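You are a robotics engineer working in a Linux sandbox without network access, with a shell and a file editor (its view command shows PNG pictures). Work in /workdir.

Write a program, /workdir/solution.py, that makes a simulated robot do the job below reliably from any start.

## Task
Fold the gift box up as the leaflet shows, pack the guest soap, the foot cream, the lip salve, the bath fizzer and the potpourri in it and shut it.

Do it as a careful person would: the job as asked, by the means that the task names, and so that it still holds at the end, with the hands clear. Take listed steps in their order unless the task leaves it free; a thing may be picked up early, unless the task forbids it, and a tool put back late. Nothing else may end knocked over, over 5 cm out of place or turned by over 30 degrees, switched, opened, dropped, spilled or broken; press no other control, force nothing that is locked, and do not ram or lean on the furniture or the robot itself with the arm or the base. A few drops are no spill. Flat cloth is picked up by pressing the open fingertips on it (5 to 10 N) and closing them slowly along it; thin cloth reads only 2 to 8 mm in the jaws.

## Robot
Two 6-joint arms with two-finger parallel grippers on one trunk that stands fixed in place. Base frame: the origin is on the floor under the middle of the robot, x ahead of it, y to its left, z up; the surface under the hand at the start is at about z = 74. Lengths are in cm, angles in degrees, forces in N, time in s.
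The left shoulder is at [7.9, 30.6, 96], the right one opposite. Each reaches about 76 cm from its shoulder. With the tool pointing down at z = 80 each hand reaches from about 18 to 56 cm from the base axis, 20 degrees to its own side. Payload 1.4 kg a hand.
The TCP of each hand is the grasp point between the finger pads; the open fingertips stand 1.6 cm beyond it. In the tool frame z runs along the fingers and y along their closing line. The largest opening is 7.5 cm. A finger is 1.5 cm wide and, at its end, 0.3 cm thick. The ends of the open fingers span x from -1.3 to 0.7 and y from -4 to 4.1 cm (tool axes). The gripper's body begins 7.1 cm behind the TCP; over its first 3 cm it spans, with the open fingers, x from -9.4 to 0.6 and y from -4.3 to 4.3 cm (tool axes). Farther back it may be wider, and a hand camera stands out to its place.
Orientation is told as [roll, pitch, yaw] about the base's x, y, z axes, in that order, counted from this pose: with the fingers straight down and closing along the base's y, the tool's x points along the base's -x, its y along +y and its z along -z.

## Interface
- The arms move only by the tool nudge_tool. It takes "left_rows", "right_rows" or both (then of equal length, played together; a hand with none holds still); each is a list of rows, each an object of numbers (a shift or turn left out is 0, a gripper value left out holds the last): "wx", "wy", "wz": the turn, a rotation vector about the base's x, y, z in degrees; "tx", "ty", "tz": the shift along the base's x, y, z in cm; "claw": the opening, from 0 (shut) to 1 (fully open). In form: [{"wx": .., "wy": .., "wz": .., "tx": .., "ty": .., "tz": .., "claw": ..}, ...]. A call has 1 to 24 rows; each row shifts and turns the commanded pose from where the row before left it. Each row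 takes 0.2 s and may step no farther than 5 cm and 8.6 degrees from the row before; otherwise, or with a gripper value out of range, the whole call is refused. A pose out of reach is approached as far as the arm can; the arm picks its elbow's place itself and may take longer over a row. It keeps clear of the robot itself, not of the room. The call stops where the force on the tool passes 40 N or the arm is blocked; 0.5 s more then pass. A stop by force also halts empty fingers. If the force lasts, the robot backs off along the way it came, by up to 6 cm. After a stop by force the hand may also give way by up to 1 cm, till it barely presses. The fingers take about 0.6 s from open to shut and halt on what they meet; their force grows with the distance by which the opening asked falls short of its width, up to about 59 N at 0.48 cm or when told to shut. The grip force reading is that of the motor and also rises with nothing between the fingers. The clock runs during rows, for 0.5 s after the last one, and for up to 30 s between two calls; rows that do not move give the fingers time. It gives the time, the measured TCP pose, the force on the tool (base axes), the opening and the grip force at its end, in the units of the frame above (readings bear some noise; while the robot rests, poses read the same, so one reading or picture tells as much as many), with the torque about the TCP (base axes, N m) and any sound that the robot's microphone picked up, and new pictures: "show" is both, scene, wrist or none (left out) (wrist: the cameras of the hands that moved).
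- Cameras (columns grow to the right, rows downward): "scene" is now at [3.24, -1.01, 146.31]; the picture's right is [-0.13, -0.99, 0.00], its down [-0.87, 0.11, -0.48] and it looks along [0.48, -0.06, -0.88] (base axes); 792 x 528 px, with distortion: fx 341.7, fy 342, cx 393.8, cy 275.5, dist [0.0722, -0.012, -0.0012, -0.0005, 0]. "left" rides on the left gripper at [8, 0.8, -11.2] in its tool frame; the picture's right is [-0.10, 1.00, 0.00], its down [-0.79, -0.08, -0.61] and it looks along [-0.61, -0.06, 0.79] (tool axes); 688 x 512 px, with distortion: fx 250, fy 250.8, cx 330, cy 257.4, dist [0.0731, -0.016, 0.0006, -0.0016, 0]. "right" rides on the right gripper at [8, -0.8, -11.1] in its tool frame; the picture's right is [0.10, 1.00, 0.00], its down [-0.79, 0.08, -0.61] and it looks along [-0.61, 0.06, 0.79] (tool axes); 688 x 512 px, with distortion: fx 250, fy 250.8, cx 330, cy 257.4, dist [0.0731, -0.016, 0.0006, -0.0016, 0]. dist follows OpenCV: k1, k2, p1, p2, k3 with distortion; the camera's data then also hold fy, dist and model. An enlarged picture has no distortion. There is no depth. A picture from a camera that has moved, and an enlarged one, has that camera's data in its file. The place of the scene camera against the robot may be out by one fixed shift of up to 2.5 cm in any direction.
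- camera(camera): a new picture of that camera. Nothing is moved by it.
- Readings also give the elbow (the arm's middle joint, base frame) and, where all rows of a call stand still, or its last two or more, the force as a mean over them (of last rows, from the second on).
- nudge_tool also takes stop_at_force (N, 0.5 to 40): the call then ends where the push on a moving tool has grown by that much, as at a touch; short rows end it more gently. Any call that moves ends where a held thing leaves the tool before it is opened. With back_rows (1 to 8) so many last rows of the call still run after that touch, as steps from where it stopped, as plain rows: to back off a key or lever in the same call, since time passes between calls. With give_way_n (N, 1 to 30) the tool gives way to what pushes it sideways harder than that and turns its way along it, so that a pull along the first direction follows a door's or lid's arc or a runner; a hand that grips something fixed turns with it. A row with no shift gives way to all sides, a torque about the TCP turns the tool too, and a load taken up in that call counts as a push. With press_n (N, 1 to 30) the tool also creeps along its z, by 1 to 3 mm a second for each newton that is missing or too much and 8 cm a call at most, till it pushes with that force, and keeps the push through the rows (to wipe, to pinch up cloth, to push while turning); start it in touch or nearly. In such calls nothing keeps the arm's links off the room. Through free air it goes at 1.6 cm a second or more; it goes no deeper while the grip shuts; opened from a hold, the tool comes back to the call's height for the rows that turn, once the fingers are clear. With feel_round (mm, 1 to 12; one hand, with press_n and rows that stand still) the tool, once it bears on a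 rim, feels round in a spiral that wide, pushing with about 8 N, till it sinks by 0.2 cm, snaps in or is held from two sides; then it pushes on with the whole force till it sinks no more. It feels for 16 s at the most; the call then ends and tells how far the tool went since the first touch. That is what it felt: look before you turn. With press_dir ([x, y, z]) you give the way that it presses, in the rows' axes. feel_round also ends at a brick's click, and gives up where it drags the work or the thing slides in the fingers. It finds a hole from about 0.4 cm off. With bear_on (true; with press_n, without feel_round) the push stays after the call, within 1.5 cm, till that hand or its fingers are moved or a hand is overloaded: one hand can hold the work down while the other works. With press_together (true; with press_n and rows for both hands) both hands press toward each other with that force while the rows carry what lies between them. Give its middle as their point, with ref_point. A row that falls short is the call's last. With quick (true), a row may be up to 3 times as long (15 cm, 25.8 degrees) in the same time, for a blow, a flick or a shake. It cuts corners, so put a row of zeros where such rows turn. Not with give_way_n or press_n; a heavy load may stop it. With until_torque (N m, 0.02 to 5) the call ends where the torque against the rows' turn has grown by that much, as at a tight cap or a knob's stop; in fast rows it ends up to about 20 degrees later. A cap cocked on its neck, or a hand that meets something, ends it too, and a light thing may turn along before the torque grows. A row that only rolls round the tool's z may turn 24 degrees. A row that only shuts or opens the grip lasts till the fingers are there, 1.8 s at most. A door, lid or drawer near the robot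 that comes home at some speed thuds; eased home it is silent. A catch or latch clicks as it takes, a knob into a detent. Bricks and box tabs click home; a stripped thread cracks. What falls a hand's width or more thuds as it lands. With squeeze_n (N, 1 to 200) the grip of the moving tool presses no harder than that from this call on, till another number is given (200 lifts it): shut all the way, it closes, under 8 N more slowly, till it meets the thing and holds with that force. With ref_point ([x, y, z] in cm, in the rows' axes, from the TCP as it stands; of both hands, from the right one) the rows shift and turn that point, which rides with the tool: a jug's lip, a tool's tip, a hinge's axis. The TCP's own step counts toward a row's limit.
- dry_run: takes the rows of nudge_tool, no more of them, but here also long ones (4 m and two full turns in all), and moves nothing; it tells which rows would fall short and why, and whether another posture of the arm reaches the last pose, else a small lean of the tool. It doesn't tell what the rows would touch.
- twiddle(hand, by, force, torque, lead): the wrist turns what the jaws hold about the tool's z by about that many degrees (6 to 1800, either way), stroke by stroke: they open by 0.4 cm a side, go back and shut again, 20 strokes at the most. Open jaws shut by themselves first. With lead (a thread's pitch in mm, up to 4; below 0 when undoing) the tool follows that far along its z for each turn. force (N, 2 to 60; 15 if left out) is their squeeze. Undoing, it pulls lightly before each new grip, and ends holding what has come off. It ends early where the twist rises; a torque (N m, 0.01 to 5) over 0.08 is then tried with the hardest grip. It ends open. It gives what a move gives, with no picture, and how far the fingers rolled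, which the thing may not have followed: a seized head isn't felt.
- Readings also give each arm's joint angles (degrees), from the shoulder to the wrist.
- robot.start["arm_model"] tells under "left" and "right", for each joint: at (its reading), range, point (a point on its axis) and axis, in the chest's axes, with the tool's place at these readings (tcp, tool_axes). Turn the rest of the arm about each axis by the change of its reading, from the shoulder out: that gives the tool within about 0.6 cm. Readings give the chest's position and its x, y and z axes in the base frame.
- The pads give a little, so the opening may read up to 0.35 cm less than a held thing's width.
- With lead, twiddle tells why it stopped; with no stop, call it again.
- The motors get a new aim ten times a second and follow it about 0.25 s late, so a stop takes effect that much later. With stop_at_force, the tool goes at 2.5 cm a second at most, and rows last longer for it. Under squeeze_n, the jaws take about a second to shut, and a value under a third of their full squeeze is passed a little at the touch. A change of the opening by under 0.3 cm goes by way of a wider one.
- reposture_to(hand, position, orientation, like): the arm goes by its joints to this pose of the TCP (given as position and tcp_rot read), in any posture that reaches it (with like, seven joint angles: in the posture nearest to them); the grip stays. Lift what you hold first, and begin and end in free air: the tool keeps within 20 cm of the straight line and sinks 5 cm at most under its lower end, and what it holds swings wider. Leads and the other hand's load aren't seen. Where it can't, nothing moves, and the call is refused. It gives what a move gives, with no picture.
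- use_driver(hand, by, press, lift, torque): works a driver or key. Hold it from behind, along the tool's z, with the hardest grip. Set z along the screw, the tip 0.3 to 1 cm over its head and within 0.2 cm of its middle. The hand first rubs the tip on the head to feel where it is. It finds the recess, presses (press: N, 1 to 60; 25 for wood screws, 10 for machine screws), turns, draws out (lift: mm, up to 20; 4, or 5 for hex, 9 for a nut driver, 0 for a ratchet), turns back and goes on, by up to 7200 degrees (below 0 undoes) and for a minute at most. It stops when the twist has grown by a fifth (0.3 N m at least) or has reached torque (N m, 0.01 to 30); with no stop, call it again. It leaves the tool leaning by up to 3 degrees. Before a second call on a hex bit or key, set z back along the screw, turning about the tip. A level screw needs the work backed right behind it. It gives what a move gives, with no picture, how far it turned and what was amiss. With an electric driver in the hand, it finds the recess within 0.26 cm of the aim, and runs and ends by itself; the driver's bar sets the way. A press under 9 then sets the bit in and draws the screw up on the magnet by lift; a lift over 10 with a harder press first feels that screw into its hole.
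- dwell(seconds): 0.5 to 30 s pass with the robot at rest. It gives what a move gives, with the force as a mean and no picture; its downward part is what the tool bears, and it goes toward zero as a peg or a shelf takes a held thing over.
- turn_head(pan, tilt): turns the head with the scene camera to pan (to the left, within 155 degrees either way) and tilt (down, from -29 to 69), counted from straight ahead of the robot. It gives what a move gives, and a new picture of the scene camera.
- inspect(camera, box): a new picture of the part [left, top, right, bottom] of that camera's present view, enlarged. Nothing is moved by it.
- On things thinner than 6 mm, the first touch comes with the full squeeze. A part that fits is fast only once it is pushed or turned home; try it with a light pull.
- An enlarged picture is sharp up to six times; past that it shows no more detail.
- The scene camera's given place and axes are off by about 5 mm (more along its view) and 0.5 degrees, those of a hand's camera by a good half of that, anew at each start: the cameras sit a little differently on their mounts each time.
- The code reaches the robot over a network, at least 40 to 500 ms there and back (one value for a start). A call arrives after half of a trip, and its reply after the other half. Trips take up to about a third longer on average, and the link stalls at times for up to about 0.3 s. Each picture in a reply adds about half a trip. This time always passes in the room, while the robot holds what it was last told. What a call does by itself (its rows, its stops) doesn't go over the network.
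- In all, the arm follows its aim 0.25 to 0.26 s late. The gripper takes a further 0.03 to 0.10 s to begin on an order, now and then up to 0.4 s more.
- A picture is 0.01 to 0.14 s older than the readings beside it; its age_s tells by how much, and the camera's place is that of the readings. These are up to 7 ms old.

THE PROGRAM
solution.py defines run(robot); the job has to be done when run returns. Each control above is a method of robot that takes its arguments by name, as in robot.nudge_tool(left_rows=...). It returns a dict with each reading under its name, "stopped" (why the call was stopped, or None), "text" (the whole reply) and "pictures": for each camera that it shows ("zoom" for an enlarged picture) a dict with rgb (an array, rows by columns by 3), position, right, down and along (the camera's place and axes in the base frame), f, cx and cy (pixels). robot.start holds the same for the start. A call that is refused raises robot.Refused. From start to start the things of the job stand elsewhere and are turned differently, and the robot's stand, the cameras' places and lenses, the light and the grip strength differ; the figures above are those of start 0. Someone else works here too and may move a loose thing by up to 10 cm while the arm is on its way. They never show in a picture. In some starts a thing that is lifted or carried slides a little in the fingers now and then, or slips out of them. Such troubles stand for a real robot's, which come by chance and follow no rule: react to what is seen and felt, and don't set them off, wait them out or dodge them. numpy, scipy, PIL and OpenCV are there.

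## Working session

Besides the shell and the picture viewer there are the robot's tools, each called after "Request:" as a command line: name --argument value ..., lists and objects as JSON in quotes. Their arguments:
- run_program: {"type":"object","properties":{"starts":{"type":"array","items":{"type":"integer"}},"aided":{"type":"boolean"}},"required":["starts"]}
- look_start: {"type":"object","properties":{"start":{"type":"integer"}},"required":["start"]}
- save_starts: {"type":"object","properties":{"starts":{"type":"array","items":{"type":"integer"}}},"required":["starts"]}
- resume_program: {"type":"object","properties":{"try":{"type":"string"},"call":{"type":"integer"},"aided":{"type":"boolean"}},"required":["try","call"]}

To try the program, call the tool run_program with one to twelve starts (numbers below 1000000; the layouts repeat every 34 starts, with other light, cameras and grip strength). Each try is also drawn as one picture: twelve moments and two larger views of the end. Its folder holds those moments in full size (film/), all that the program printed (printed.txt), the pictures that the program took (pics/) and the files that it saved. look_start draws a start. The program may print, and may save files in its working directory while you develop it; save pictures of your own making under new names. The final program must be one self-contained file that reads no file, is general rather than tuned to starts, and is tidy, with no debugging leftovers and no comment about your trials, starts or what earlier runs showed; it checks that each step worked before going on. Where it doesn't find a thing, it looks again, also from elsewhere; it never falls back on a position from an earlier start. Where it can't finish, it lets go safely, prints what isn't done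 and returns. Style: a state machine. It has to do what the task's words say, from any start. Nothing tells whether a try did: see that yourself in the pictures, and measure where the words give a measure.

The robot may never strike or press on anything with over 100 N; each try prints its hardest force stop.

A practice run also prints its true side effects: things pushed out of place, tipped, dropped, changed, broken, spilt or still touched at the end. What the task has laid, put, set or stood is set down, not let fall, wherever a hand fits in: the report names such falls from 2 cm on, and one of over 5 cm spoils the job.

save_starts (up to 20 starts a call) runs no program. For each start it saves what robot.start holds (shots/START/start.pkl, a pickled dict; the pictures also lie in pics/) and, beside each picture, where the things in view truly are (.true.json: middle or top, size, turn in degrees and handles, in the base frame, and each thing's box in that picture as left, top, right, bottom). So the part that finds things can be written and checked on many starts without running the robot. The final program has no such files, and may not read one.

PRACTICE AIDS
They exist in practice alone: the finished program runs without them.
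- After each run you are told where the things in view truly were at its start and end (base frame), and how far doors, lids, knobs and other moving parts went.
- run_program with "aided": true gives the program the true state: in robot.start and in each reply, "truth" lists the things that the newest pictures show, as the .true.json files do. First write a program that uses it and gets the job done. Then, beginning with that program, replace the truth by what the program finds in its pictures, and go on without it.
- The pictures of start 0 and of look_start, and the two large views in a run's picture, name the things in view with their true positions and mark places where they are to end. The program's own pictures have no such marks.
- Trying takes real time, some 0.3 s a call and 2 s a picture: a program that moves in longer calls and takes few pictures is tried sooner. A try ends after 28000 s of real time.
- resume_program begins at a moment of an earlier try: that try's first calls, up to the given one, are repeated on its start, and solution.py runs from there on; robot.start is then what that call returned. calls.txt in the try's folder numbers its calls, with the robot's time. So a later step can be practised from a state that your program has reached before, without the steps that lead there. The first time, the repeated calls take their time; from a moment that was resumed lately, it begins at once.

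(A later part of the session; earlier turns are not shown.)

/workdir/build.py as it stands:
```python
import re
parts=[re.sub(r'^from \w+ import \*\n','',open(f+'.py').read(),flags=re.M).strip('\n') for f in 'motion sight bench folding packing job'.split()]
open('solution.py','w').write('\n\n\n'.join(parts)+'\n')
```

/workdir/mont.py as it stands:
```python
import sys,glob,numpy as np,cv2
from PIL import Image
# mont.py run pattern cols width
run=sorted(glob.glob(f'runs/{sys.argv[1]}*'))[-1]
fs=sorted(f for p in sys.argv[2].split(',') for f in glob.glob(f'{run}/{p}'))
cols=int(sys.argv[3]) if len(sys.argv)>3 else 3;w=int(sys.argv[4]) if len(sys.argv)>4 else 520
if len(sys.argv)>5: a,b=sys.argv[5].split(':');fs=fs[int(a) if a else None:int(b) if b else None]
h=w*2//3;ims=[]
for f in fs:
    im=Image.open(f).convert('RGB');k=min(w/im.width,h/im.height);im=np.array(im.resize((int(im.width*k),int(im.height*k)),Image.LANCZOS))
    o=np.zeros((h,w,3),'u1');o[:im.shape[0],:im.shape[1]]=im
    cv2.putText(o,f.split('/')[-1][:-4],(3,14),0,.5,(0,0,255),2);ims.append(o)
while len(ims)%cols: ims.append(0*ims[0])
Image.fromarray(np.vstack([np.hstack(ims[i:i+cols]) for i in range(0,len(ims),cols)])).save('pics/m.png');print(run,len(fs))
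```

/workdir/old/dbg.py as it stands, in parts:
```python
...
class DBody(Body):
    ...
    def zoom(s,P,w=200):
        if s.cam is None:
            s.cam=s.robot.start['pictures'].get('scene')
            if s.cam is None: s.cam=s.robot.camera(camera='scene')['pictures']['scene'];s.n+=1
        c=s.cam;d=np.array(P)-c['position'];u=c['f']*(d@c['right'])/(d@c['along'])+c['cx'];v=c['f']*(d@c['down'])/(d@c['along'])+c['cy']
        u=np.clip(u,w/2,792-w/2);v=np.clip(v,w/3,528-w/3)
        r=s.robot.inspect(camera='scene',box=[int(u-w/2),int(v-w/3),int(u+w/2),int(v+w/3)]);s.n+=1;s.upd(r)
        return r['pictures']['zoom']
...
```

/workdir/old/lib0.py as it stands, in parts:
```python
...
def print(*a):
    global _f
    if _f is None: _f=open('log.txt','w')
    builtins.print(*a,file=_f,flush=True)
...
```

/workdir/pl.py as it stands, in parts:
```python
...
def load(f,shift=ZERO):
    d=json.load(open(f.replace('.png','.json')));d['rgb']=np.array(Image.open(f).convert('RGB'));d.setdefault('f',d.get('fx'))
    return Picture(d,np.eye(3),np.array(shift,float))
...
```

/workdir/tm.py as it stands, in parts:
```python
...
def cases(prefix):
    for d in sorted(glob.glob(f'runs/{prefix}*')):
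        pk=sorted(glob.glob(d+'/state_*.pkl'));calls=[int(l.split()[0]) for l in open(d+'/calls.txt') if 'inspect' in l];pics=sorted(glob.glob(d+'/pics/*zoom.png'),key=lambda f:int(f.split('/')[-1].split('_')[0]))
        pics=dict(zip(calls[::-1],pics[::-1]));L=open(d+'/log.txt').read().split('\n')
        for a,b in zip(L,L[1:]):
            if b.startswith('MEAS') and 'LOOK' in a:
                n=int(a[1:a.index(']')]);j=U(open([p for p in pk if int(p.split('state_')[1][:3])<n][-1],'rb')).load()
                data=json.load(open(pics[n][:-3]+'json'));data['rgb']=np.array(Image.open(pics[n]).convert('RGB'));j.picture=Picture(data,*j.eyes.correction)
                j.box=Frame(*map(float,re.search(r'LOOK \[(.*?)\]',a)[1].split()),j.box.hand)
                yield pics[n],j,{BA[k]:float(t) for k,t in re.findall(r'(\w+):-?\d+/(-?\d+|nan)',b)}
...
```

View /workdir/pics/m.png

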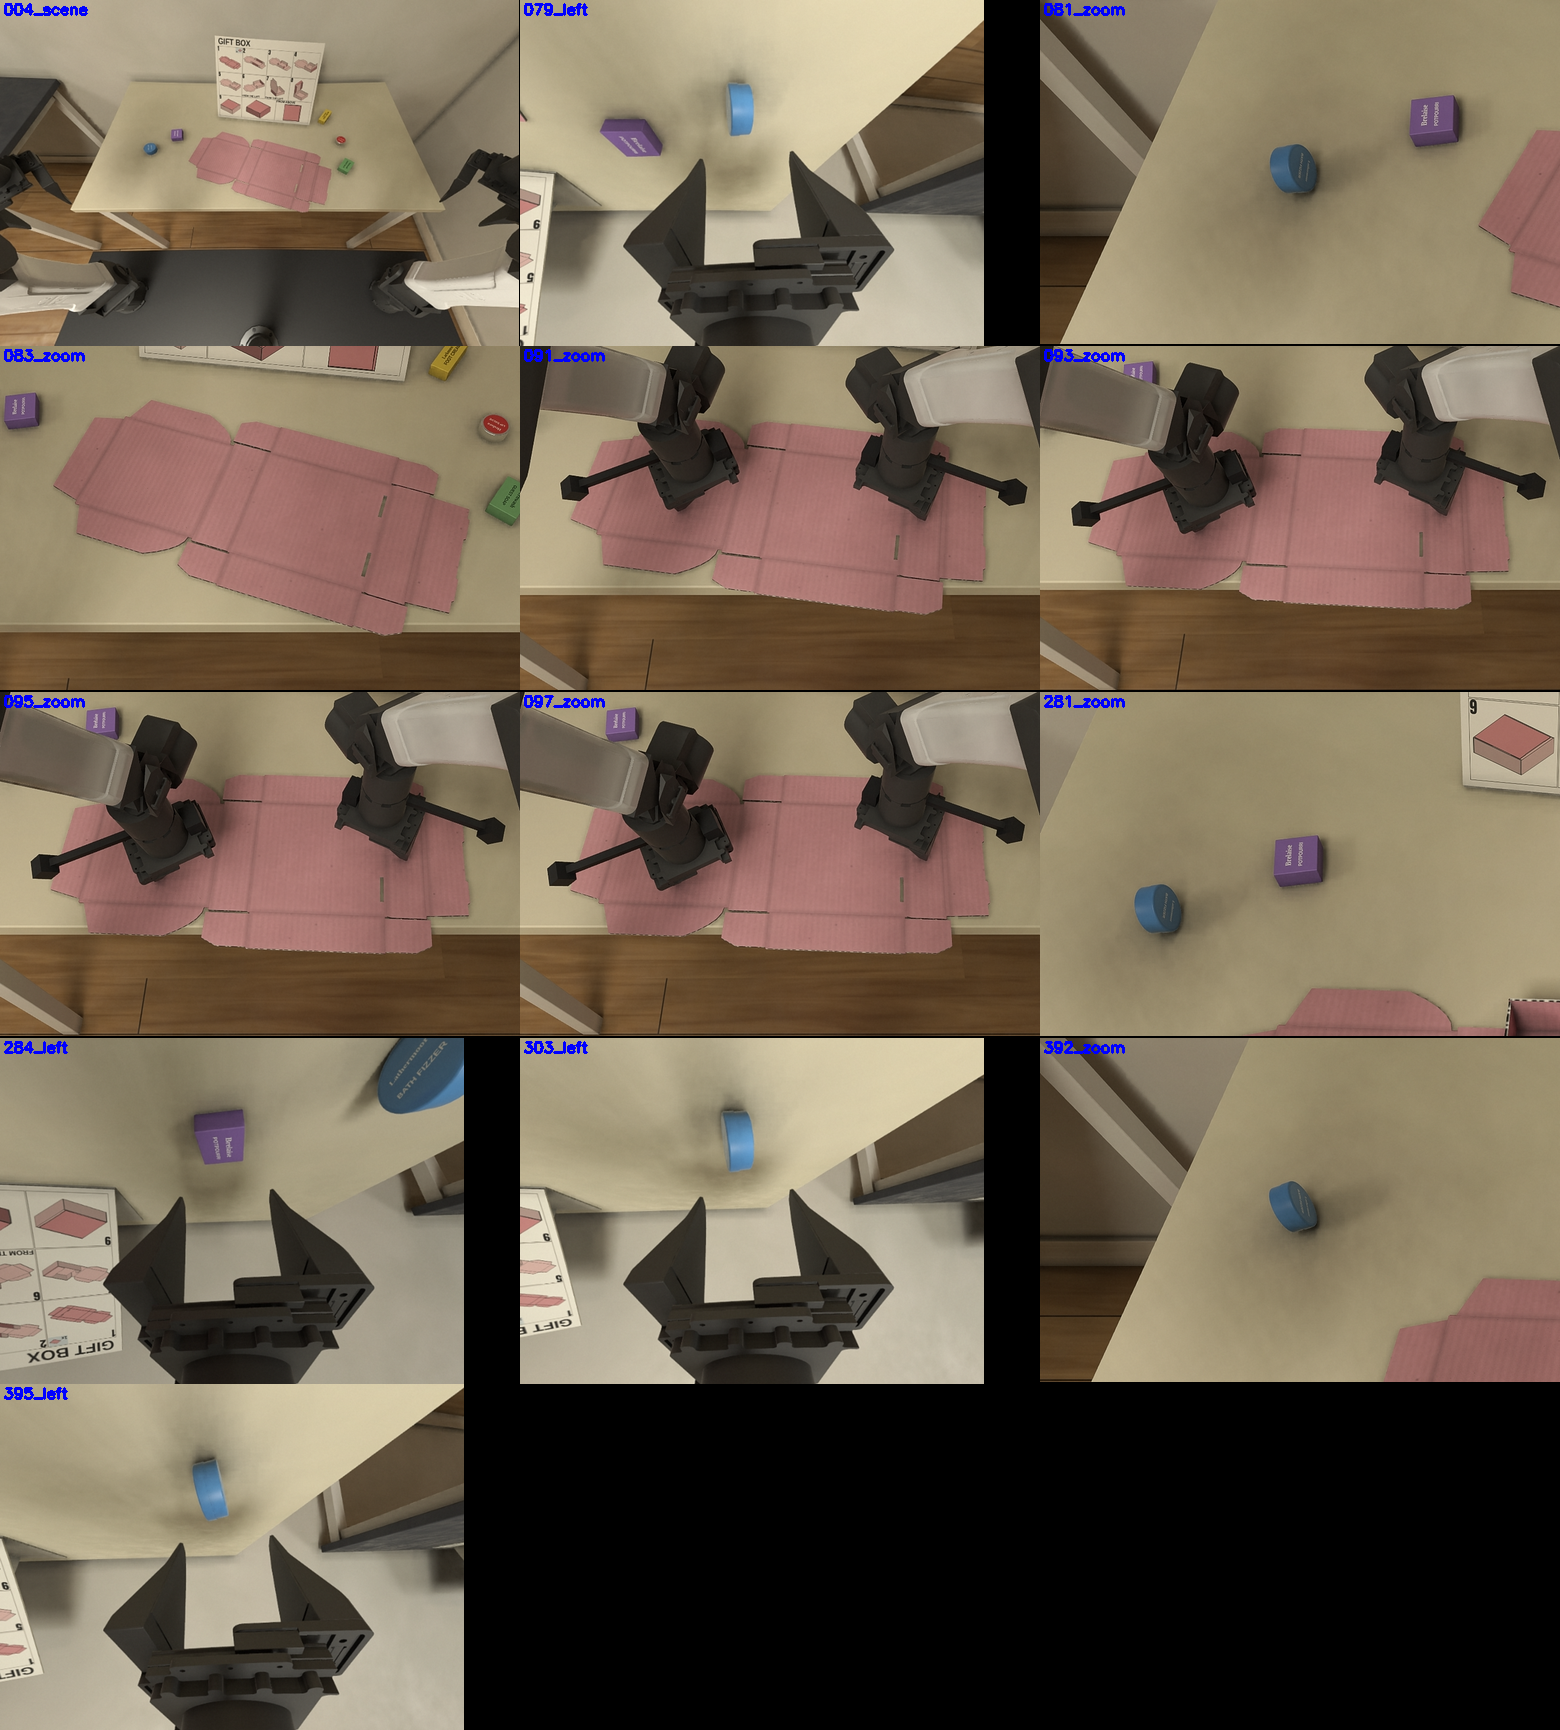

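```bash
cd /workdir; python3 mont.py 066_start29 'pics/057_zoom.png,pics/061_left.png,pics/075_zoom.png,film/03_89s.png,film/04_127s.png' 3 520; sed -n 44,70p runs/066_start29/calls.txt | cut -c1-150; cat dev.py; cat mk.sh; cat mock.py
```

```text
runs/066_start29 5
44 73.4 s inspect
45 74.0 s inspect
46 76.7 s nudge_tool
47 78.8 s nudge_tool
48 79.8 s nudge_tool
49 81.4 s nudge_tool
50 88.7 s nudge_tool
51 90.1 s nudge_tool
52 92.4 s nudge_tool
53 94.1 s nudge_tool
54 95.5 s nudge_tool
55 97.8 s nudge_tool
56 98.9 s nudge_tool
57 101.9 s nudge_tool
58 103.0 s nudge_tool
59 103.2 s inspect
60 106.0 s nudge_tool
61 108.4 s nudge_tool
62 109.3 s nudge_tool
63 112.5 s nudge_tool
64 112.8 s inspect
65 114.1 s nudge_tool
66 114.3 s inspect
67 118.8 s nudge_tool
68 120.4 s nudge_tool
69 122.3 s nudge_tool
70 126.7 s nudge_tool
# practice-only harness: logging + state pickles
import re,os,sys,pickle,time,builtins,traceback
import numpy as np
from job import *
import motion,sight,bench,packing,job as jobmod
np.set_printoptions(suppress=True,precision=1,linewidth=250)
AB={'near side':'Ns','far side':'Fs','near front ear':'Nfe','far front ear':'Ffe','near back ear':'Nbe','far back ear':'Fbe','front':'fw','top':'top','inner':'in','back':'bw','lid':'lid','near wing':'Nw','far wing':'Fw','flap':'flap'}
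START=int(os.getcwd().split('start')[-1].split('_')[0]) if 'start' in os.getcwd() else 0
class G: troubles=0;meas={};margin=False;f=None;job=None;T={};now={};n=0;t=0;zoom=();last={};hand=1
def log(*a):
    if G.f is None: G.f=open('log.txt','w')
    if G.meas: builtins.print('MEAS',*G.meas.values(),file=G.f);G.meas={}
    builtins.print(' '.join(' '.join(map(str,a)).split()).replace('[ ','[').replace(' ]',']'),file=G.f,flush=True)
def upd(r):
    G.now={}
    for t in r.get('truth',[]):
        if t['name']=='gift box': G.hand=1 if abs(t['yaw'])<90 else -1
    for t in r.get('truth',[]):
        k=t['name'].replace('gift box ','').replace('lid wing','wing').replace('lid flap','flap').replace('wall top','top').replace(' wall','')
        a,b=('near','far')[::G.hand];G.now[k.replace('left',a).replace('right',b)]=t
    if 'lid' in G.now and 'gift box' in G.now and 'back' not in G.now and 'pivot' in G.now['lid']:
        t=G.now['gift box'];p=turn(-UP*t['yaw'])@(np.array(G.now['lid']['pivot'])-t['centre']);G.now['back']={'now':np.degrees(np.arctan2(p[2],p[1]-9.17))}
    G.T.update(G.now)
def tbox():
    t=G.T.get('gift box')
    return t and Frame(*t['centre'][:2],(t['yaw']+90)%180-90,G.hand)
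def changes():
    o=''
    if 'gift box' in G.now:
        t=G.now['gift box'];s=f'{tbox().place}'+(f't{t["tilt"]}' if t['tilt'] else '')
        if s!=G.last.get('box'): o+=' box'+s;G.last['box']=s
    for k,v in AB.items():
        if k in G.now and 'now' in G.now[k] and abs(G.now[k]['now']-G.last.get(k,0))>1.5: G.last[k]=G.now[k]['now'];o+=f' {v}={G.last[k]:.0f}'
    for i in G.job.items:
        if i.name in G.now:
            t=G.now[i.name];c=np.array(t['centre'])
            if np.linalg.norm(c-G.last.setdefault(i.name,c))>.25: G.last[i.name]=c;o+=f' {i.name[-5:]}{c}{t["yaw"]:.0f}'+(f't{t["tilt"]}' if t.get('tilt') else '')
    return o
class Proxy:
    def __init__(s,robot): s.r=robot;s.start=robot.start;s.Refused=robot.Refused
    def __getattr__(s,name):
        def call(**k):
            try: r=getattr(s.r,name)(**k)
            except s.Refused as e: log('REFUSED',name,str(e)[:200]);raise
            finally: G.n+=1
            upd(r);G.t=r.get('time',G.t)
            if name not in('nudge_tool','dwell'): return r
            f=sys._getframe(1)
            while f.f_code.co_filename.endswith(('motion.py','dev.py')): f=f.f_back
            tag=f.f_code.co_name;j=G.job;o=f'[{G.n}] {tag}:{f.f_lineno}';box=j.box or Frame(0,0,0,1)
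            if tag in('park','stand_back','calibrate','fly','transfer'): box=Frame(0,0,0,1)
            tip=None
            for a in j.body.arms:
                a.read(r)
                if a.name+'_rows' in k:
                    at,R=a.chain.forward(a.q)[:2];tip=a.seen_tip;o+=f' {a.name[0]}{box.local(a.seen_tip)}'
                    if len(k[a.name+'_rows'])<24:
                        o+=f' e{(a.seen_tip-a.tip)@box.axes}';e=turn_of(a.seen_R@a.R.T)@box.axes
                        if abs(e).max()>2.5: o+=f' r{np.round(e).astype(int)}'
                        if np.linalg.norm(turn_of(R@a.R.T))>1 or np.linalg.norm(at-a.tip)>.1: o+=f' MISS{np.round(a.q).astype(int)}'
                    o+=f' F{np.round(np.array(r[a.name+"_force"])@box.axes).astype(int)} w{a.opening:.2f}'
            ex={k:v for k,v in r.items() if not k.startswith(('left_','right_','chest','head','left joints','right joints','stops so')) and k not in('text','time','truth','pictures') and v}
            c=changes();L,R=j.body.arms
            if G.margin and tip is not None and np.linalg.norm(L.seen_tip-R.seen_tip)<32:
                a=L if 'left_rows' in k else R;d=s.dry_run(**{a.name+'_rows':[dict(ty=-a.side*.5)]*8})
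                m=re.search(r'ows? (\d+)[^.]*other arm',d['text']);c=(f' GAP{(int(m[1])-1)/2}' if m else '')+c
            if c or ex or 'MISS' in o or tag not in('park','stand_back','calibrate','fly','rise','hand','press'): log(o+c,'!!'+str(list(ex.values()))[:200] if ex else '')
            if tag in G.zoom and j.eyes.ahead:
                if tip is not None: G.tip=tip
                u,v=j.eyes.ahead.pixel(G.tip);w=G.zoom[tag];u=np.clip(u,w/2,792-w/2);v=np.clip(v,w/3,528-w/3)
                s.inspect(camera='scene',box=[int(u-w/2),int(v-w/3),int(u+w/2),int(v+w/3)])
            return r
        return call
def wrap(cls,name,after):
    old=getattr(cls,name)
    def new(s,*a,**k):
        t=time.process_time();r=old(s,*a,**k);G.cpu=time.process_time()-t;after(s,r,*a);return r
    setattr(cls,name,new)
wrap(Picture,'fit',lambda s,r,*a:setattr(G,'share',r[1]))
wrap(Bench,'look',lambda s,r,*a:log(f'[{G.n}] LOOK',s.box.place,'err',tbox() and s.box.place-tbox().place,f'share {G.share:.2f}',changes()))
def _meas(s,r,hs):
    for h in hs: t=G.T.get(h,{}).get('now',np.nan);G.meas[h]=f'{AB[h]}:{s.angles[h]}/{t:.0f}'+('' if h in G.now else '?')
wrap(Bench,'measure',_meas);wrap(Job,'measure_front',lambda s,r:_meas(s,r,('front','top','inner')))
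wrap(Eyes,'find_fingertips',lambda s,r,arm:log(' tips',r,np.round(arm.camera_shift,2).tolist()))
def _cal(s,r,views):
    m=np.array([np.r_[s.chain.forward(q)[0]-t,turn_of(s.chain.forward(q)[1]@R.T)] for q,t,R in views] or [np.zeros(6)])
    log(' CAL',s.name,r,len(views),'rms',np.round(m.std(0),2).tolist(),'shift',views and s.chain.forward(views[0][0])[0]-s.told.forward(views[0][0])[0])
wrap(Arm,'calibrate',_cal)
def _find(s,r,p,*a):
    t=G.T.get(s.name);cam='scene' if p.eye[2]>130 else 'hand'
    if r and t: log(f'[{G.n}] FIND',s.name[-5:],cam,s.centre[:2],'err',(s.centre-t['centre'])[:2],'' if s.round else round((s.yaw-t['yaw']+90)%180-90))
    else: log(f'[{G.n}] FIND',s.name[-5:],cam,r and s.centre)
wrap(Item,'find',_find)
wrap(Packing,'plan',lambda s,r,arm,item,*a:log(' PLAN',item.name,arm.name,r and f'across {r[0].across} lean {r[0].lean} head {r[1]:.0f} -> {r[2][:2]} box{s.box.local(r[2])[:2]} {r[3]:.0f}',f'cpu {G.cpu:.1f}'))
jobmod.print=lambda *a:(log('PRINT',*a),builtins.print(*a),setattr(G,'troubles',G.troubles+1))
Item.leeway=0;Arm.holds=False;Arm.drift=0
Job.FRESH=lambda:dict(squared=set(),packed=False)
class P(pickle.Pickler):
    def persistent_id(s,o): return 'robot' if isinstance(o,Proxy) else None
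def go(robot,stop=None,resume=None,zoom={},state=None,limit=2400,margin=False,troubles=99):
    proxy=Proxy(robot);upd(robot.start);G.zoom=zoom;G.margin=margin
    if resume:
        import glob
        class U(pickle.Unpickler):
            def persistent_load(s,i): return proxy
        run,name=resume[START] if isinstance(resume,dict) else resume
        f=glob.glob(f'/workdir/runs/{run}_start{START}/state_*{name}.pkl')[0];G.job=j=U(open(f,'rb')).load();G.n=int(f.split('state_')[1][:3])
        j.state=state or j.state;j.tries={};j.__dict__={**Job.FRESH(),**j.__dict__}
        if not hasattr(j,'leaflet'): j.leaflet=Picture(pickle.load(open(f'/workdir/runs/047_start{START}/out.pkl','rb'))['scene']['pictures']['scene'],*j.eyes.correction).leaflet()
    else: G.job=j=Job(proxy)
    t0=None
    try:
        while j.state!=stop:
            t0=G.t if not t0 else t0
            if G.t-t0>limit or G.troubles>=troubles: break
            log(f'=== {j.state} call {G.n} t {G.t:.0f}'+(f' edge {j.edge}' if j.state=='calibrate' else ''))
            j.picture=None;j.body.reply={}
            if j.eyes.ahead is not None and j.state!='calibrate': a=j.eyes.ahead;a.red=a.blue=a.pink=None;a.light=np.zeros(a.light.shape,bool)
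            P(open(f'state_{G.n:03d}_{j.state}{j.tries.get(j.state,0)}.pkl','wb')).dump(j)
            if not j.advance(): break
    except Exception: log(traceback.format_exc()[-900:]);j.let_go()
    log(f'=== END {j.state} call {G.n} t {G.t:.0f}',' '.join(f'{v}={G.T[k]["now"]:.0f}' for k,v in AB.items() if 'now' in G.T.get(k,{})))
    if j.state==stop: j.picture=None;j.body.reply={};P(open(f'state_{G.n:03d}_{j.state}0.pkl','wb')).dump(j)
# mk.sh "args of dev.go"
printf "import sys; sys.path.insert(0,'/workdir')\nimport dev\ndef run(robot): dev.go(robot,$1)\n" > /workdir/solution.py
# offline kinematic smoke test: python3 mock.py starts...   (no vision, no physics)
import sys,pickle,json,glob,time
from job import *
import job as J
np.set_printoptions(suppress=True,precision=1,linewidth=250)
EDGE={0:23,1:20,2:23.5,3:27.5,4:27.75,5:19.75,6:32.5,7:20,8:22.75,9:23.5,10:26,11:23,12:28,13:28,14:28,15:33,16:23,17:23,18:22,19:31}
class Robot:
    class Refused(Exception): pass
    start=pickle.load(open('/workdir/shots/1/start.pkl','rb'))
def caller():
    f=sys._getframe(2)
    while f.f_code.co_filename.endswith(('motion.py','mock.py')): f=f.f_back
    return f
SEEN=set()
class M: rows=0;notes={};gaps={};lim=6
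def send(s,rows,o):
    M.rows+=max(map(len,rows.values()))+4
    for steps in zip(*rows.values()):
        for a,st in zip(rows,steps): a.row(*st)
    for a in rows:
        a.seen_q=a.q;a.seen_tip,a.seen_R=a.chain.forward(a.q)[:2];f=caller();n=f.f_code.co_name
        a.opening=float(a.width) if a.width>0 else f.f_locals['grip'].width if 'grip' in f.f_locals else (f.f_locals['low']+f.f_locals['high'])/2 if n=='grip' else .85 if n=='pinch_front' else .2
    s.heard='click, click'
row=Arm.row;inv=Chain.inverse
def inverse(s,tip,R,q):
    r=inv(s,tip,R,q)
    if sys._getframe(1).f_code.co_name=='move':
        at,T=s.forward(r[0])[:2];k=caller().f_code.co_name+':'+str(caller().f_lineno);e=np.linalg.norm(turn_of(T@R.T))
        if e>3 and not k.startswith(('rise','release')): M.notes[k+' deg']=max(M.notes.get(k+' deg',0),round(e))
    return r
def spheres(a,q):
    at,T,_,p=a.chain.forward(q);L=lambda u,v,r,n:[np.r_[x,r] for x in np.linspace(u,v,n)];t=lambda *v:at+T@v
    o=L(p[2],p[3],5.5,8)+L(p[3],t(-4.1,0,-18.2),5,3)+L(p[4],p[4],4,1)+L(t(-4.1,0,-18.2),t(-4.1,0,-12),3.8,3)
    for y in(-2.7,2.7): o+=L(t(-7.6,y,-10.2),t(-.6,y,-10.2),2,3)
    o+=L(t(0,0,0),t(-4,0,-7),1.5,4)+L(t(0,0,-13),t(*CAMERA),1.2,3)+L(t(*CAMERA),t(*CAMERA),2.8,1)
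    return np.array(o)
NAME=['fore']*8+['j4']*3+['j5']+['j6']*3+['body']*6+['fing']*4+['cam']*4
def row2(s,q,w,F):
    o=[a for a in M.job.body.arms if a is not s][0];A,B=spheres(s,q),spheres(o,o.q)
    D=np.linalg.norm(A[:,None,:3]-B[:,:3],axis=2)-A[:,3:]-B[:,3];i,j=np.unravel_index(D.argmin(),D.shape);k=M.job.state[:6]+'.'+caller().f_code.co_name+s.name[0]
    if D.min()<M.gaps.get(k,(M.lim,))[0]: M.gaps[k]=(round(float(D.min()),1),NAME[i]+'-'+NAME[j],caller().f_lineno)
    if len(M.job.leaflet):
        D=cdist(A[:,:3],M.job.leaflet).min(1)-A[:,3];k='LEAF'+k
        if D.min()<M.gaps.get(k,(5,))[0]: M.gaps[k]=(round(float(D.min()),1),NAME[D.argmin()],caller().f_lineno)
    at,T=s.chain.forward(q)[:2];c=at+T@CAMERA;b=at-12*T[:,2];k=caller().f_code.co_name+':'+str(caller().f_lineno)
    if c[0]<18.5 and c[2]<91 or b[0]<22.5 and b[2]<93: M.notes[k+' TRUNK']=(round(c[0]),round(b[0]))
    return row(s,q,w,F)
Body.send=send;Chain.inverse=inverse;Arm.row=row2
def wait(s,t): M.rows+=5*t
Body.wait=wait
class Pic:
    def __getattr__(s,k): return lambda *a,**kw:1.
Bench.look=lambda s,*a:setattr(s,'picture',Pic());Bench.measure=lambda s,h:0;Job.measure_front=lambda s:0
Packing.seek=lambda s,i:None;Packing.spot_in=lambda s,*a:True;Item.find=lambda s,*a:False;Eyes.hand=lambda s,a:None
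roll=Folding.roll_side
def roll2(s,arm,sec,hinge): roll(s,arm,sec,hinge);s.box=s.box.moved([(hinge-HALF_WIDTH*sec.out)[0],0,0])
Folding.roll_side=roll2
plan=Packing.plan
def plan2(s,arm,item,*a):
    t=time.time();r=plan(s,arm,item,*a)
    M.plans.append(f'{item.name[-5:]}{np.round(item.centre[:2]).astype(int)}'+(f'a{r[0].across}l{r[0].lean}h{r[1]%360:.0f}>{s.box.local(r[2])[:2] if s.over_base(r[2]) else np.round(r[2][:2]).astype(int)}h{r[3]%360:.0f}' if r else 'NONE')+(f' cpu{time.time()-t:.0f}' if time.time()-t>2 else ''));return r
Packing.plan=plan2
def LEAF(n):
    d=pickle.load(open(f'/workdir/runs/047_start{n}/out.pkl','rb'))['scene'] if n<10 else pickle.load(open(f'/workdir/shots/{n}/start.pkl','rb'))
    return Picture(d['pictures']['scene'],np.eye(3),np.array([0,0,-2.1])).leaflet()
def trial(n,verbose=True):
    T={}
    for f in glob.glob(f'/workdir/shots/{n}/pics/*.true.json'):
        d=json.load(open(f))
        for t in (d if isinstance(d,list) else d.get('things',d)): T[t['name']]=t
    j=Job(Robot());b=T['gift box'];j.box=Frame(*b['centre'][:2],(b['yaw']+90)%180-90,1 if abs(b['yaw'])<90 else -1);j.edge=EDGE[n];j.leaflet=LEAF(n)
    j.aft,j.fore=j.body.arms[::j.box.hand]
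    for i in j.items: i.centre=np.r_[T[i.name]['centre'][:2],74];i.yaw=T[i.name]['yaw']
    M.job=j;M.gaps={};j.state='clear';M.rows=0;M.notes={};M.plans=[];j.park()
    while j.advance():
        if not verbose and j.state in('hand_over','pack'): j.state={'pack':'shut'}.get(j.state,'lid')
    new=lambda k,v:(k,v) not in SEEN and not SEEN.add((k,v))
    print(n,j.state,f't={M.rows/5:.0f}',{k:v for k,v in M.notes.items() if new(k,0)},' '.join(f'{k}:{v[2]}={v[0]}{v[1]}' for k,v in M.gaps.items() if new(k,v[0]//1.5)))
    if verbose=='v' or j.state!='done': print('    ',' '.join(' '.join(M.plans).split()).replace('[ ','['))
if __name__=='__main__':
    for n in sys.argv[2:] or range(20): trial(int(n),sys.argv[1].strip('q'))
```

View /workdir/pics/m.png

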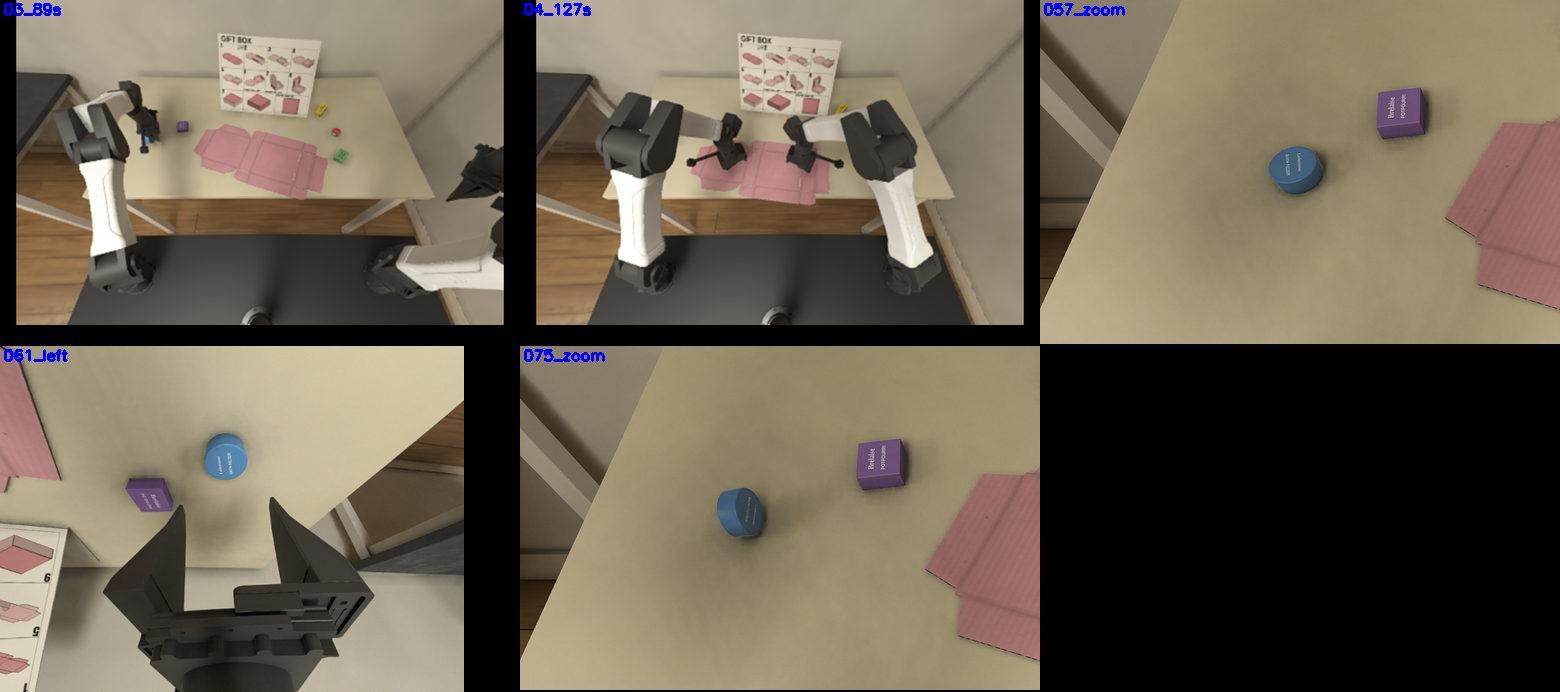

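```bash
cd /workdir; cat > solution.py <<'E'
def run(robot):
    s=robot.start
    print({k:s[k] for k in s if k.startswith('left_') and k!='left_elbow'}, s['stopped'])
    r=robot.camera(camera='left')
    print([t for t in r.get('truth',[]) if 'fizz' in t['name']])
    robot.inspect(camera='scene',box=[160,170,310,270])
E
python3 - <<'E'
from PIL import Image
import glob
im=Image.open('runs/066_start20/film.png');print(im.size)
ims=[]
for s in range(20,29):
    im=Image.open(f'runs/066_start{s}/film.png').convert('RGB');W,H=im.size
    ims.append(im)
print([i.size for i in ims])
ims[0].resize((W//2,H//2)).save('pics/m.png')
E
```

```text
(1280, 1000)
[(1280, 1000), (1280, 1000), (1280, 1000), (1280, 1000), (1280, 1000), (1280, 1000), (1280, 1000), (1280, 1000), (1280, 1000)]
```

Request:
resume_program --try "066_start29" --call 50 --aided true

```text
start 29: the program ran to its end; ended at 90 s after 2 calls; force stops 0; side effects: none; picture: runs/067_start29/film.png
truly, at the start (base frame, cm): gift box middle [48.5, -7.6, 74.1], turned -19.0 degrees; guest soap middle [50.6, -34.5, 75.0], turned 142.0 degrees; gift box inside top [48.5, -7.5, 74.3], turned -19.0 degrees; foot cream middle [77.9, -30.5, 75.0], turned -34.0 degrees; lip salve middle [63.6, -34.9, 74.8], turned 53.0 degrees; bath fizzer middle [59.1, 44.2, 75.0], turned -164.0 degrees; potpourri middle [66.8, 35.0, 75.0], turned 9.0 degrees; gift box inner wall middle [42.9, -24.2, 74.1], turned to 0.0 degrees (shut 90.0, open 0.0); gift box wall top middle [43.8, -21.5, 74.1], turned to -0.0 degrees (shut 90.0, open 0.0); gift box left lid wing middle [46.3, 17.7, 74.1], turned to 0.0 degrees (shut 90.0, open 0.0); gift box left front ear middle [34.1, -15.2, 74.1], turned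 to -0.0 degrees (shut 90.0, open 0.0); gift box front wall middle [44.7, -18.8, 74.1], turned to -0.0 degrees (shut 90.0, open 0.0); gift box lid flap middle [59.3, 24.2, 74.1], turned to 0.0 degrees (shut 90.0, open 0.0)
truly, at the end (base frame, cm): gift box middle [48.5, -7.6, 74.1], turned -19.0 degrees; guest soap middle [50.6, -34.5, 75.0], turned 142.0 degrees; gift box inside top [48.5, -7.5, 74.3], turned -19.0 degrees; foot cream middle [77.9, -30.5, 75.0], turned -34.0 degrees; lip salve middle [63.6, -34.9, 74.8], turned 53.0 degrees; bath fizzer middle [59.2, 47.3, 76.3], turned -176.0 degrees; potpourri middle [66.8, 35.0, 75.0], turned 9.0 degrees; gift box lid flap middle [59.3, 24.2, 74.1], turned to 0.0 degrees (shut 90.0, open 0.0); gift box left lid wing middle [46.3, 17.7, 74.1], turned to 0.0 degrees (shut 90.0, open 0.0); gift box lid middle [55.8, 14.1, 74.1], turned to 0.0 degrees (shut 90.0, open 0.0); gift box right lid wing middle [65.6, 11.1, 74.1], turned to 0.0 degrees (shut 90.0, open 0.0); gift box inner wall middle [42.9, -24.2, 74.1], turned to 0.0 degrees (shut 90.0, open 0.0); gift box left back ear middle [41.6, 7.0, 74.1], turned to 0.0 degrees (shut 90.0, open 0.0); gift box left front ear middle [34.1, -15.2, 74.1], turned to -0.0 degrees (shut 90.0, open 0.0); gift box wall top middle [43.8, -21.5, 74.1], turned to -0.0 degrees (shut 90.0, open 0.0); gift box back wall middle [52.2, 3.5, 74.1], turned to -0.0 degrees (shut 90.0, open 0.0)
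truly, parts that move: gift box inner wall turns from 90 (shut) to 0 (open) degrees: 0 at the start, 0 to 0 on the way, 0 at the end; gift box wall top turns from 90 (shut) to 0 (open) degrees: -0 at the start, -0 to -0 on the way, -0 at the end; gift box left lid wing turns from 90 (shut) to 0 (open) degrees: 0 at the start, 0 to 0 on the way, 0 at the end; gift box left front ear turns from 90 (shut) to 0 (open) degrees: -0 at the start, -0 to -0 on the way, -0 at the end; gift box front wall turns from 90 (shut) to 0 (open) degrees: -0 at the start, -0 to -0 on the way, -0 at the end; gift box lid flap turns from 90 (shut) to 0 (open) degrees: 0 at the start, 0 to 0 on the way, 0 at the end; gift box left back ear turns from 90 (shut) to 0 (open) degrees: 0 at the start, 0 to 0 on the way, 0 at the end; gift box left side turns from 90 (shut) to 0 (open) degrees: 0 at the start, 0 to 0 on the way, 0 at the end
{'left_position': [59.08, 43.99, 75.53], 'left_tcp_rot': [0.2, -17.5, 13.4], 'left_force': [-2.7, 0.2, 1.4], 'left_mean force': [-3.49, -0.83, 3.39], 'left_ft_torque': [0.01, 0.02, -0.02], 'left_grip_width': 0.0, 'left_grasp_force': 43.1, 'left_joint angles': [-14.7, 71.7, 0.0, 42.4, 48.5, 89.8, -1.3]} None
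[{'name': 'bath fizzer', 'centre': [59.2, 47.3, 76.3], 'size': [4.8, 4.8, 2.0], 'yaw': -176.0, 'tilt': 83, 'foot_top_z': [73.5, 79.2]}]
```

View /workdir/pics/m.png

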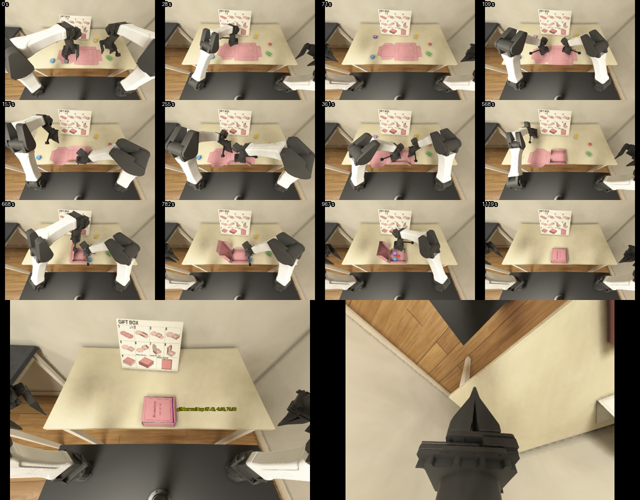

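Request:
resume_program --try "066_start29" --call 49 --aided true

```text
start 29: the program ran to its end; ended at 82 s after 2 calls; force stops 0; side effects: none; picture: runs/068_start29/film.png
truly, at the start (base frame, cm): gift box middle [48.5, -7.6, 74.1], turned -19.0 degrees; guest soap middle [50.6, -34.5, 75.0], turned 142.0 degrees; gift box inside top [48.5, -7.5, 74.3], turned -19.0 degrees; foot cream middle [77.9, -30.5, 75.0], turned -34.0 degrees; lip salve middle [63.6, -34.9, 74.8], turned 53.0 degrees; bath fizzer middle [59.1, 44.2, 75.0], turned -164.0 degrees; potpourri middle [66.8, 35.0, 75.0], turned 9.0 degrees; gift box inner wall middle [42.9, -24.2, 74.1], turned to 0.0 degrees (shut 90.0, open 0.0); gift box wall top middle [43.8, -21.5, 74.1], turned to -0.0 degrees (shut 90.0, open 0.0); gift box left lid wing middle [46.3, 17.7, 74.1], turned to 0.0 degrees (shut 90.0, open 0.0); gift box left front ear middle [34.1, -15.2, 74.1], turned to -0.0 degrees (shut 90.0, open 0.0); gift box front wall middle [44.7, -18.8, 74.1], turned to -0.0 degrees (shut 90.0, open 0.0); gift box lid flap middle [59.3, 24.2, 74.1], turned to 0.0 degrees (shut 90.0, open 0.0)
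truly, at the end (base frame, cm): gift box middle [48.5, -7.6, 74.1], turned -19.0 degrees; guest soap middle [50.6, -34.5, 75.0], turned 142.0 degrees; gift box inside top [48.5, -7.5, 74.3], turned -19.0 degrees; foot cream middle [77.9, -30.5, 75.0], turned -34.0 degrees; lip salve middle [63.6, -34.9, 74.8], turned 53.0 degrees; bath fizzer middle [57.7, 49.7, 75.0], turned -164.0 degrees; potpourri middle [66.8, 35.0, 75.0], turned 9.0 degrees; gift box lid flap middle [59.3, 24.2, 74.1], turned to 0.0 degrees (shut 90.0, open 0.0); gift box left lid wing middle [46.3, 17.7, 74.1], turned to 0.0 degrees (shut 90.0, open 0.0); gift box lid middle [55.8, 14.1, 74.1], turned to 0.0 degrees (shut 90.0, open 0.0); gift box right lid wing middle [65.6, 11.1, 74.1], turned to 0.0 degrees (shut 90.0, open 0.0); gift box inner wall middle [42.9, -24.2, 74.1], turned to 0.0 degrees (shut 90.0, open 0.0); gift box left back ear middle [41.6, 7.0, 74.1], turned to 0.0 degrees (shut 90.0, open 0.0); gift box left front ear middle [34.1, -15.2, 74.1], turned to -0.0 degrees (shut 90.0, open 0.0); gift box wall top middle [43.8, -21.5, 74.1], turned to -0.0 degrees (shut 90.0, open 0.0); gift box back wall middle [52.2, 3.5, 74.1], turned to -0.0 degrees (shut 90.0, open 0.0)
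truly, parts that move: gift box inner wall turns from 90 (shut) to 0 (open) degrees: 0 at the start, 0 to 0 on the way, 0 at the end; gift box wall top turns from 90 (shut) to 0 (open) degrees: -0 at the start, -0 to -0 on the way, -0 at the end; gift box left lid wing turns from 90 (shut) to 0 (open) degrees: 0 at the start, 0 to 0 on the way, 0 at the end; gift box left front ear turns from 90 (shut) to 0 (open) degrees: -0 at the start, -0 to -0 on the way, -0 at the end; gift box front wall turns from 90 (shut) to 0 (open) degrees: -0 at the start, -0 to -0 on the way, -0 at the end; gift box lid flap turns from 90 (shut) to 0 (open) degrees: 0 at the start, 0 to 0 on the way, 0 at the end; gift box left back ear turns from 90 (shut) to 0 (open) degrees: 0 at the start, 0 to 0 on the way, 0 at the end; gift box left side turns from 90 (shut) to 0 (open) degrees: 0 at the start, 0 to 0 on the way, 0 at the end
{'left_position': [58.92, 43.89, 78.11], 'left_tcp_rot': [-0.1, -17.6, 13.8], 'left_force': [-12.3, -2.5, 1.2], 'left_ft_torque': [0.03, -0.08, 0.0], 'left_grip_width': 7.5, 'left_grasp_force': 0.1, 'left_joint angles': [-14.7, 68.8, 0.0, 42.2, 51.3, 89.7, -0.9]} None
[{'name': 'bath fizzer', 'centre': [57.7, 49.7, 75.0], 'size': [4.8, 4.8, 2.0], 'yaw': -164.0, 'tilt': 0, 'foot_top_z': [74.0, 76.0]}]
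```

```bash
cd /workdir; cat > ends.py <<'E'
# ends.py RUN : the last zoom picture and the last picture with the open packed box, per start
import sys,glob,numpy as np,cv2
from PIL import Image
ims=[]
for d in sorted(glob.glob(f'runs/{sys.argv[1]}_start*'),key=lambda d:int(d.split('start')[1])):
    f=sorted(glob.glob(d+'/pics/*zoom.png'))[-1]
    a=Image.open(d+'/film.png').convert('RGB').crop((60,620,580,920)).resize((312,180),Image.LANCZOS)
    b=Image.open(f).convert('RGB');b.thumbnail((220,180))
    o=Image.new('RGB',(532,180));o.paste(a,(0,0));o.paste(b,(312,0));o=np.array(o)
    cv2.putText(o,d.split('start')[1],(3,14),0,.5,(0,0,255),2);ims.append(o)
while len(ims)%3: ims.append(0*ims[0])
Image.fromarray(np.vstack([np.hstack(ims[i:i+3]) for i in range(0,len(ims),3)])).save('pics/m.png')
E
python3 ends.py 066
```

```text
(no output)
```

View /workdir/pics/m.png

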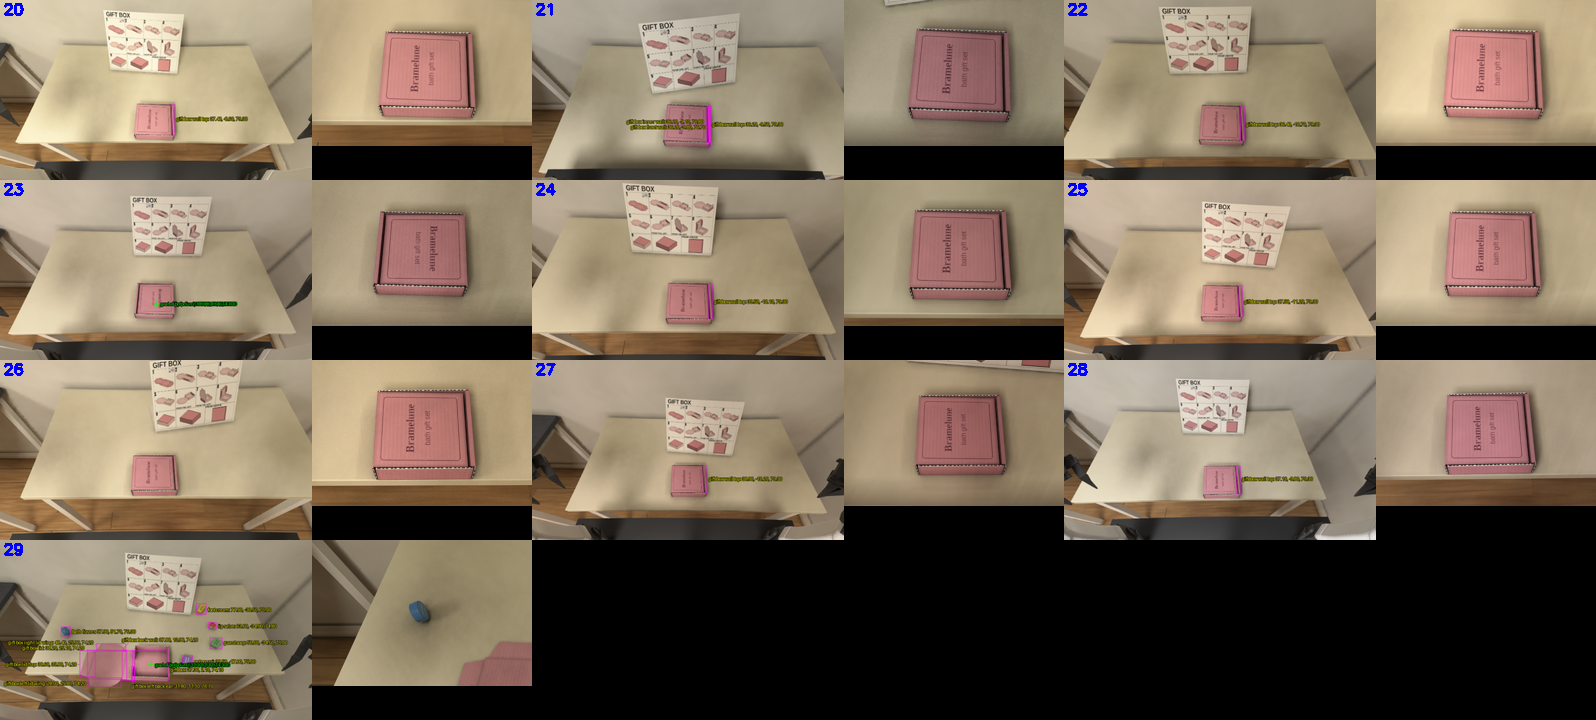

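Request:
save_starts --starts '[20,21,22,23,24,25,26,27,28,29]'

```text
shots/20: start.pkl, pics/000_scene.true.json, pics/000_right.true.json, pics/000_left.true.json
shots/21: start.pkl, pics/000_scene.true.json, pics/000_right.true.json, pics/000_left.true.json
shots/22: start.pkl, pics/000_scene.true.json, pics/000_right.true.json, pics/000_left.true.json
shots/23: start.pkl, pics/000_scene.true.json, pics/000_right.true.json, pics/000_left.true.json
shots/24: start.pkl, pics/000_scene.true.json, pics/000_right.true.json, pics/000_left.true.json
shots/25: start.pkl, pics/000_scene.true.json, pics/000_right.true.json, pics/000_left.true.json
shots/26: start.pkl, pics/000_scene.true.json, pics/000_right.true.json, pics/000_left.true.json
shots/27: start.pkl, pics/000_scene.true.json, pics/000_right.true.json, pics/000_left.true.json
shots/28: start.pkl, pics/000_scene.true.json, pics/000_right.true.json, pics/000_left.true.json
shots/29: start.pkl, pics/000_scene.true.json, pics/000_right.true.json, pics/000_left.true.json
```

```bash
cd /workdir; python3 build.py
python3 - <<'E'
import json,glob,pickle,numpy as np
from sight import *
for n in range(30):
    T={}
    for f in glob.glob(f'/workdir/shots/{n}/pics/*.true.json'):
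        d=json.load(open(f))
        for t in (d if isinstance(d,list) else d.get('things',d)): T[t['name']]=t
    o=[]
    for k in ('guest soap','foot cream','lip salve','bath fizzer','potpourri'):
        if k in T:
            c=np.array(T[k]['centre']);r=np.hypot(c[0]-7.9,abs(c[1])-30.6)
            if r>58:o.append(f'{k[-5:]}({c[0]:.0f},{c[1]:.0f})r{r:.0f}')
        else: o.append(k[-5:]+'?')
    e=''
    if n>=20:
        from PIL import Image
        d=json.load(open(f'runs/066_start{n}/pics/004_scene.json'));
        if n==20: print(d)
    print(n,*o)
E
```

```text
0
1
2
3 salve(74,-30)r66
4
5
6  soap(69,-25)r62
7
8 salve(67,-35)r60
9
10 cream(68,-37)r61
11
12
13
14  soap(65,-44)r59 salve(68,-7)r64 ourri(66,39)r58
15 salve(67,-33)r59
16
17
18
19 salve(66,-27)r59
{'position': [3.51, -0.01, 146.49], 'right': [-0.0012, -1.0, 0.0], 'down': [-0.8655, 0.001, -0.5009], 'along': [0.5009, -0.0006, -0.8655], 'f': 331.4, 'cx': 393.8, 'cy': 275.5, 'fy': 331.7, 'dist': [0.0722, -0.012, -0.0012, -0.0005, 0], 'model': 'radial', 'age_s': 0.096}
20 cream(71,-24)r63 ourri(69,36)r61
21
22
23
24 cream(68,-22)r61
25
26
27
28
29 cream(78,-30)r70 ourri(67,35)r59
```

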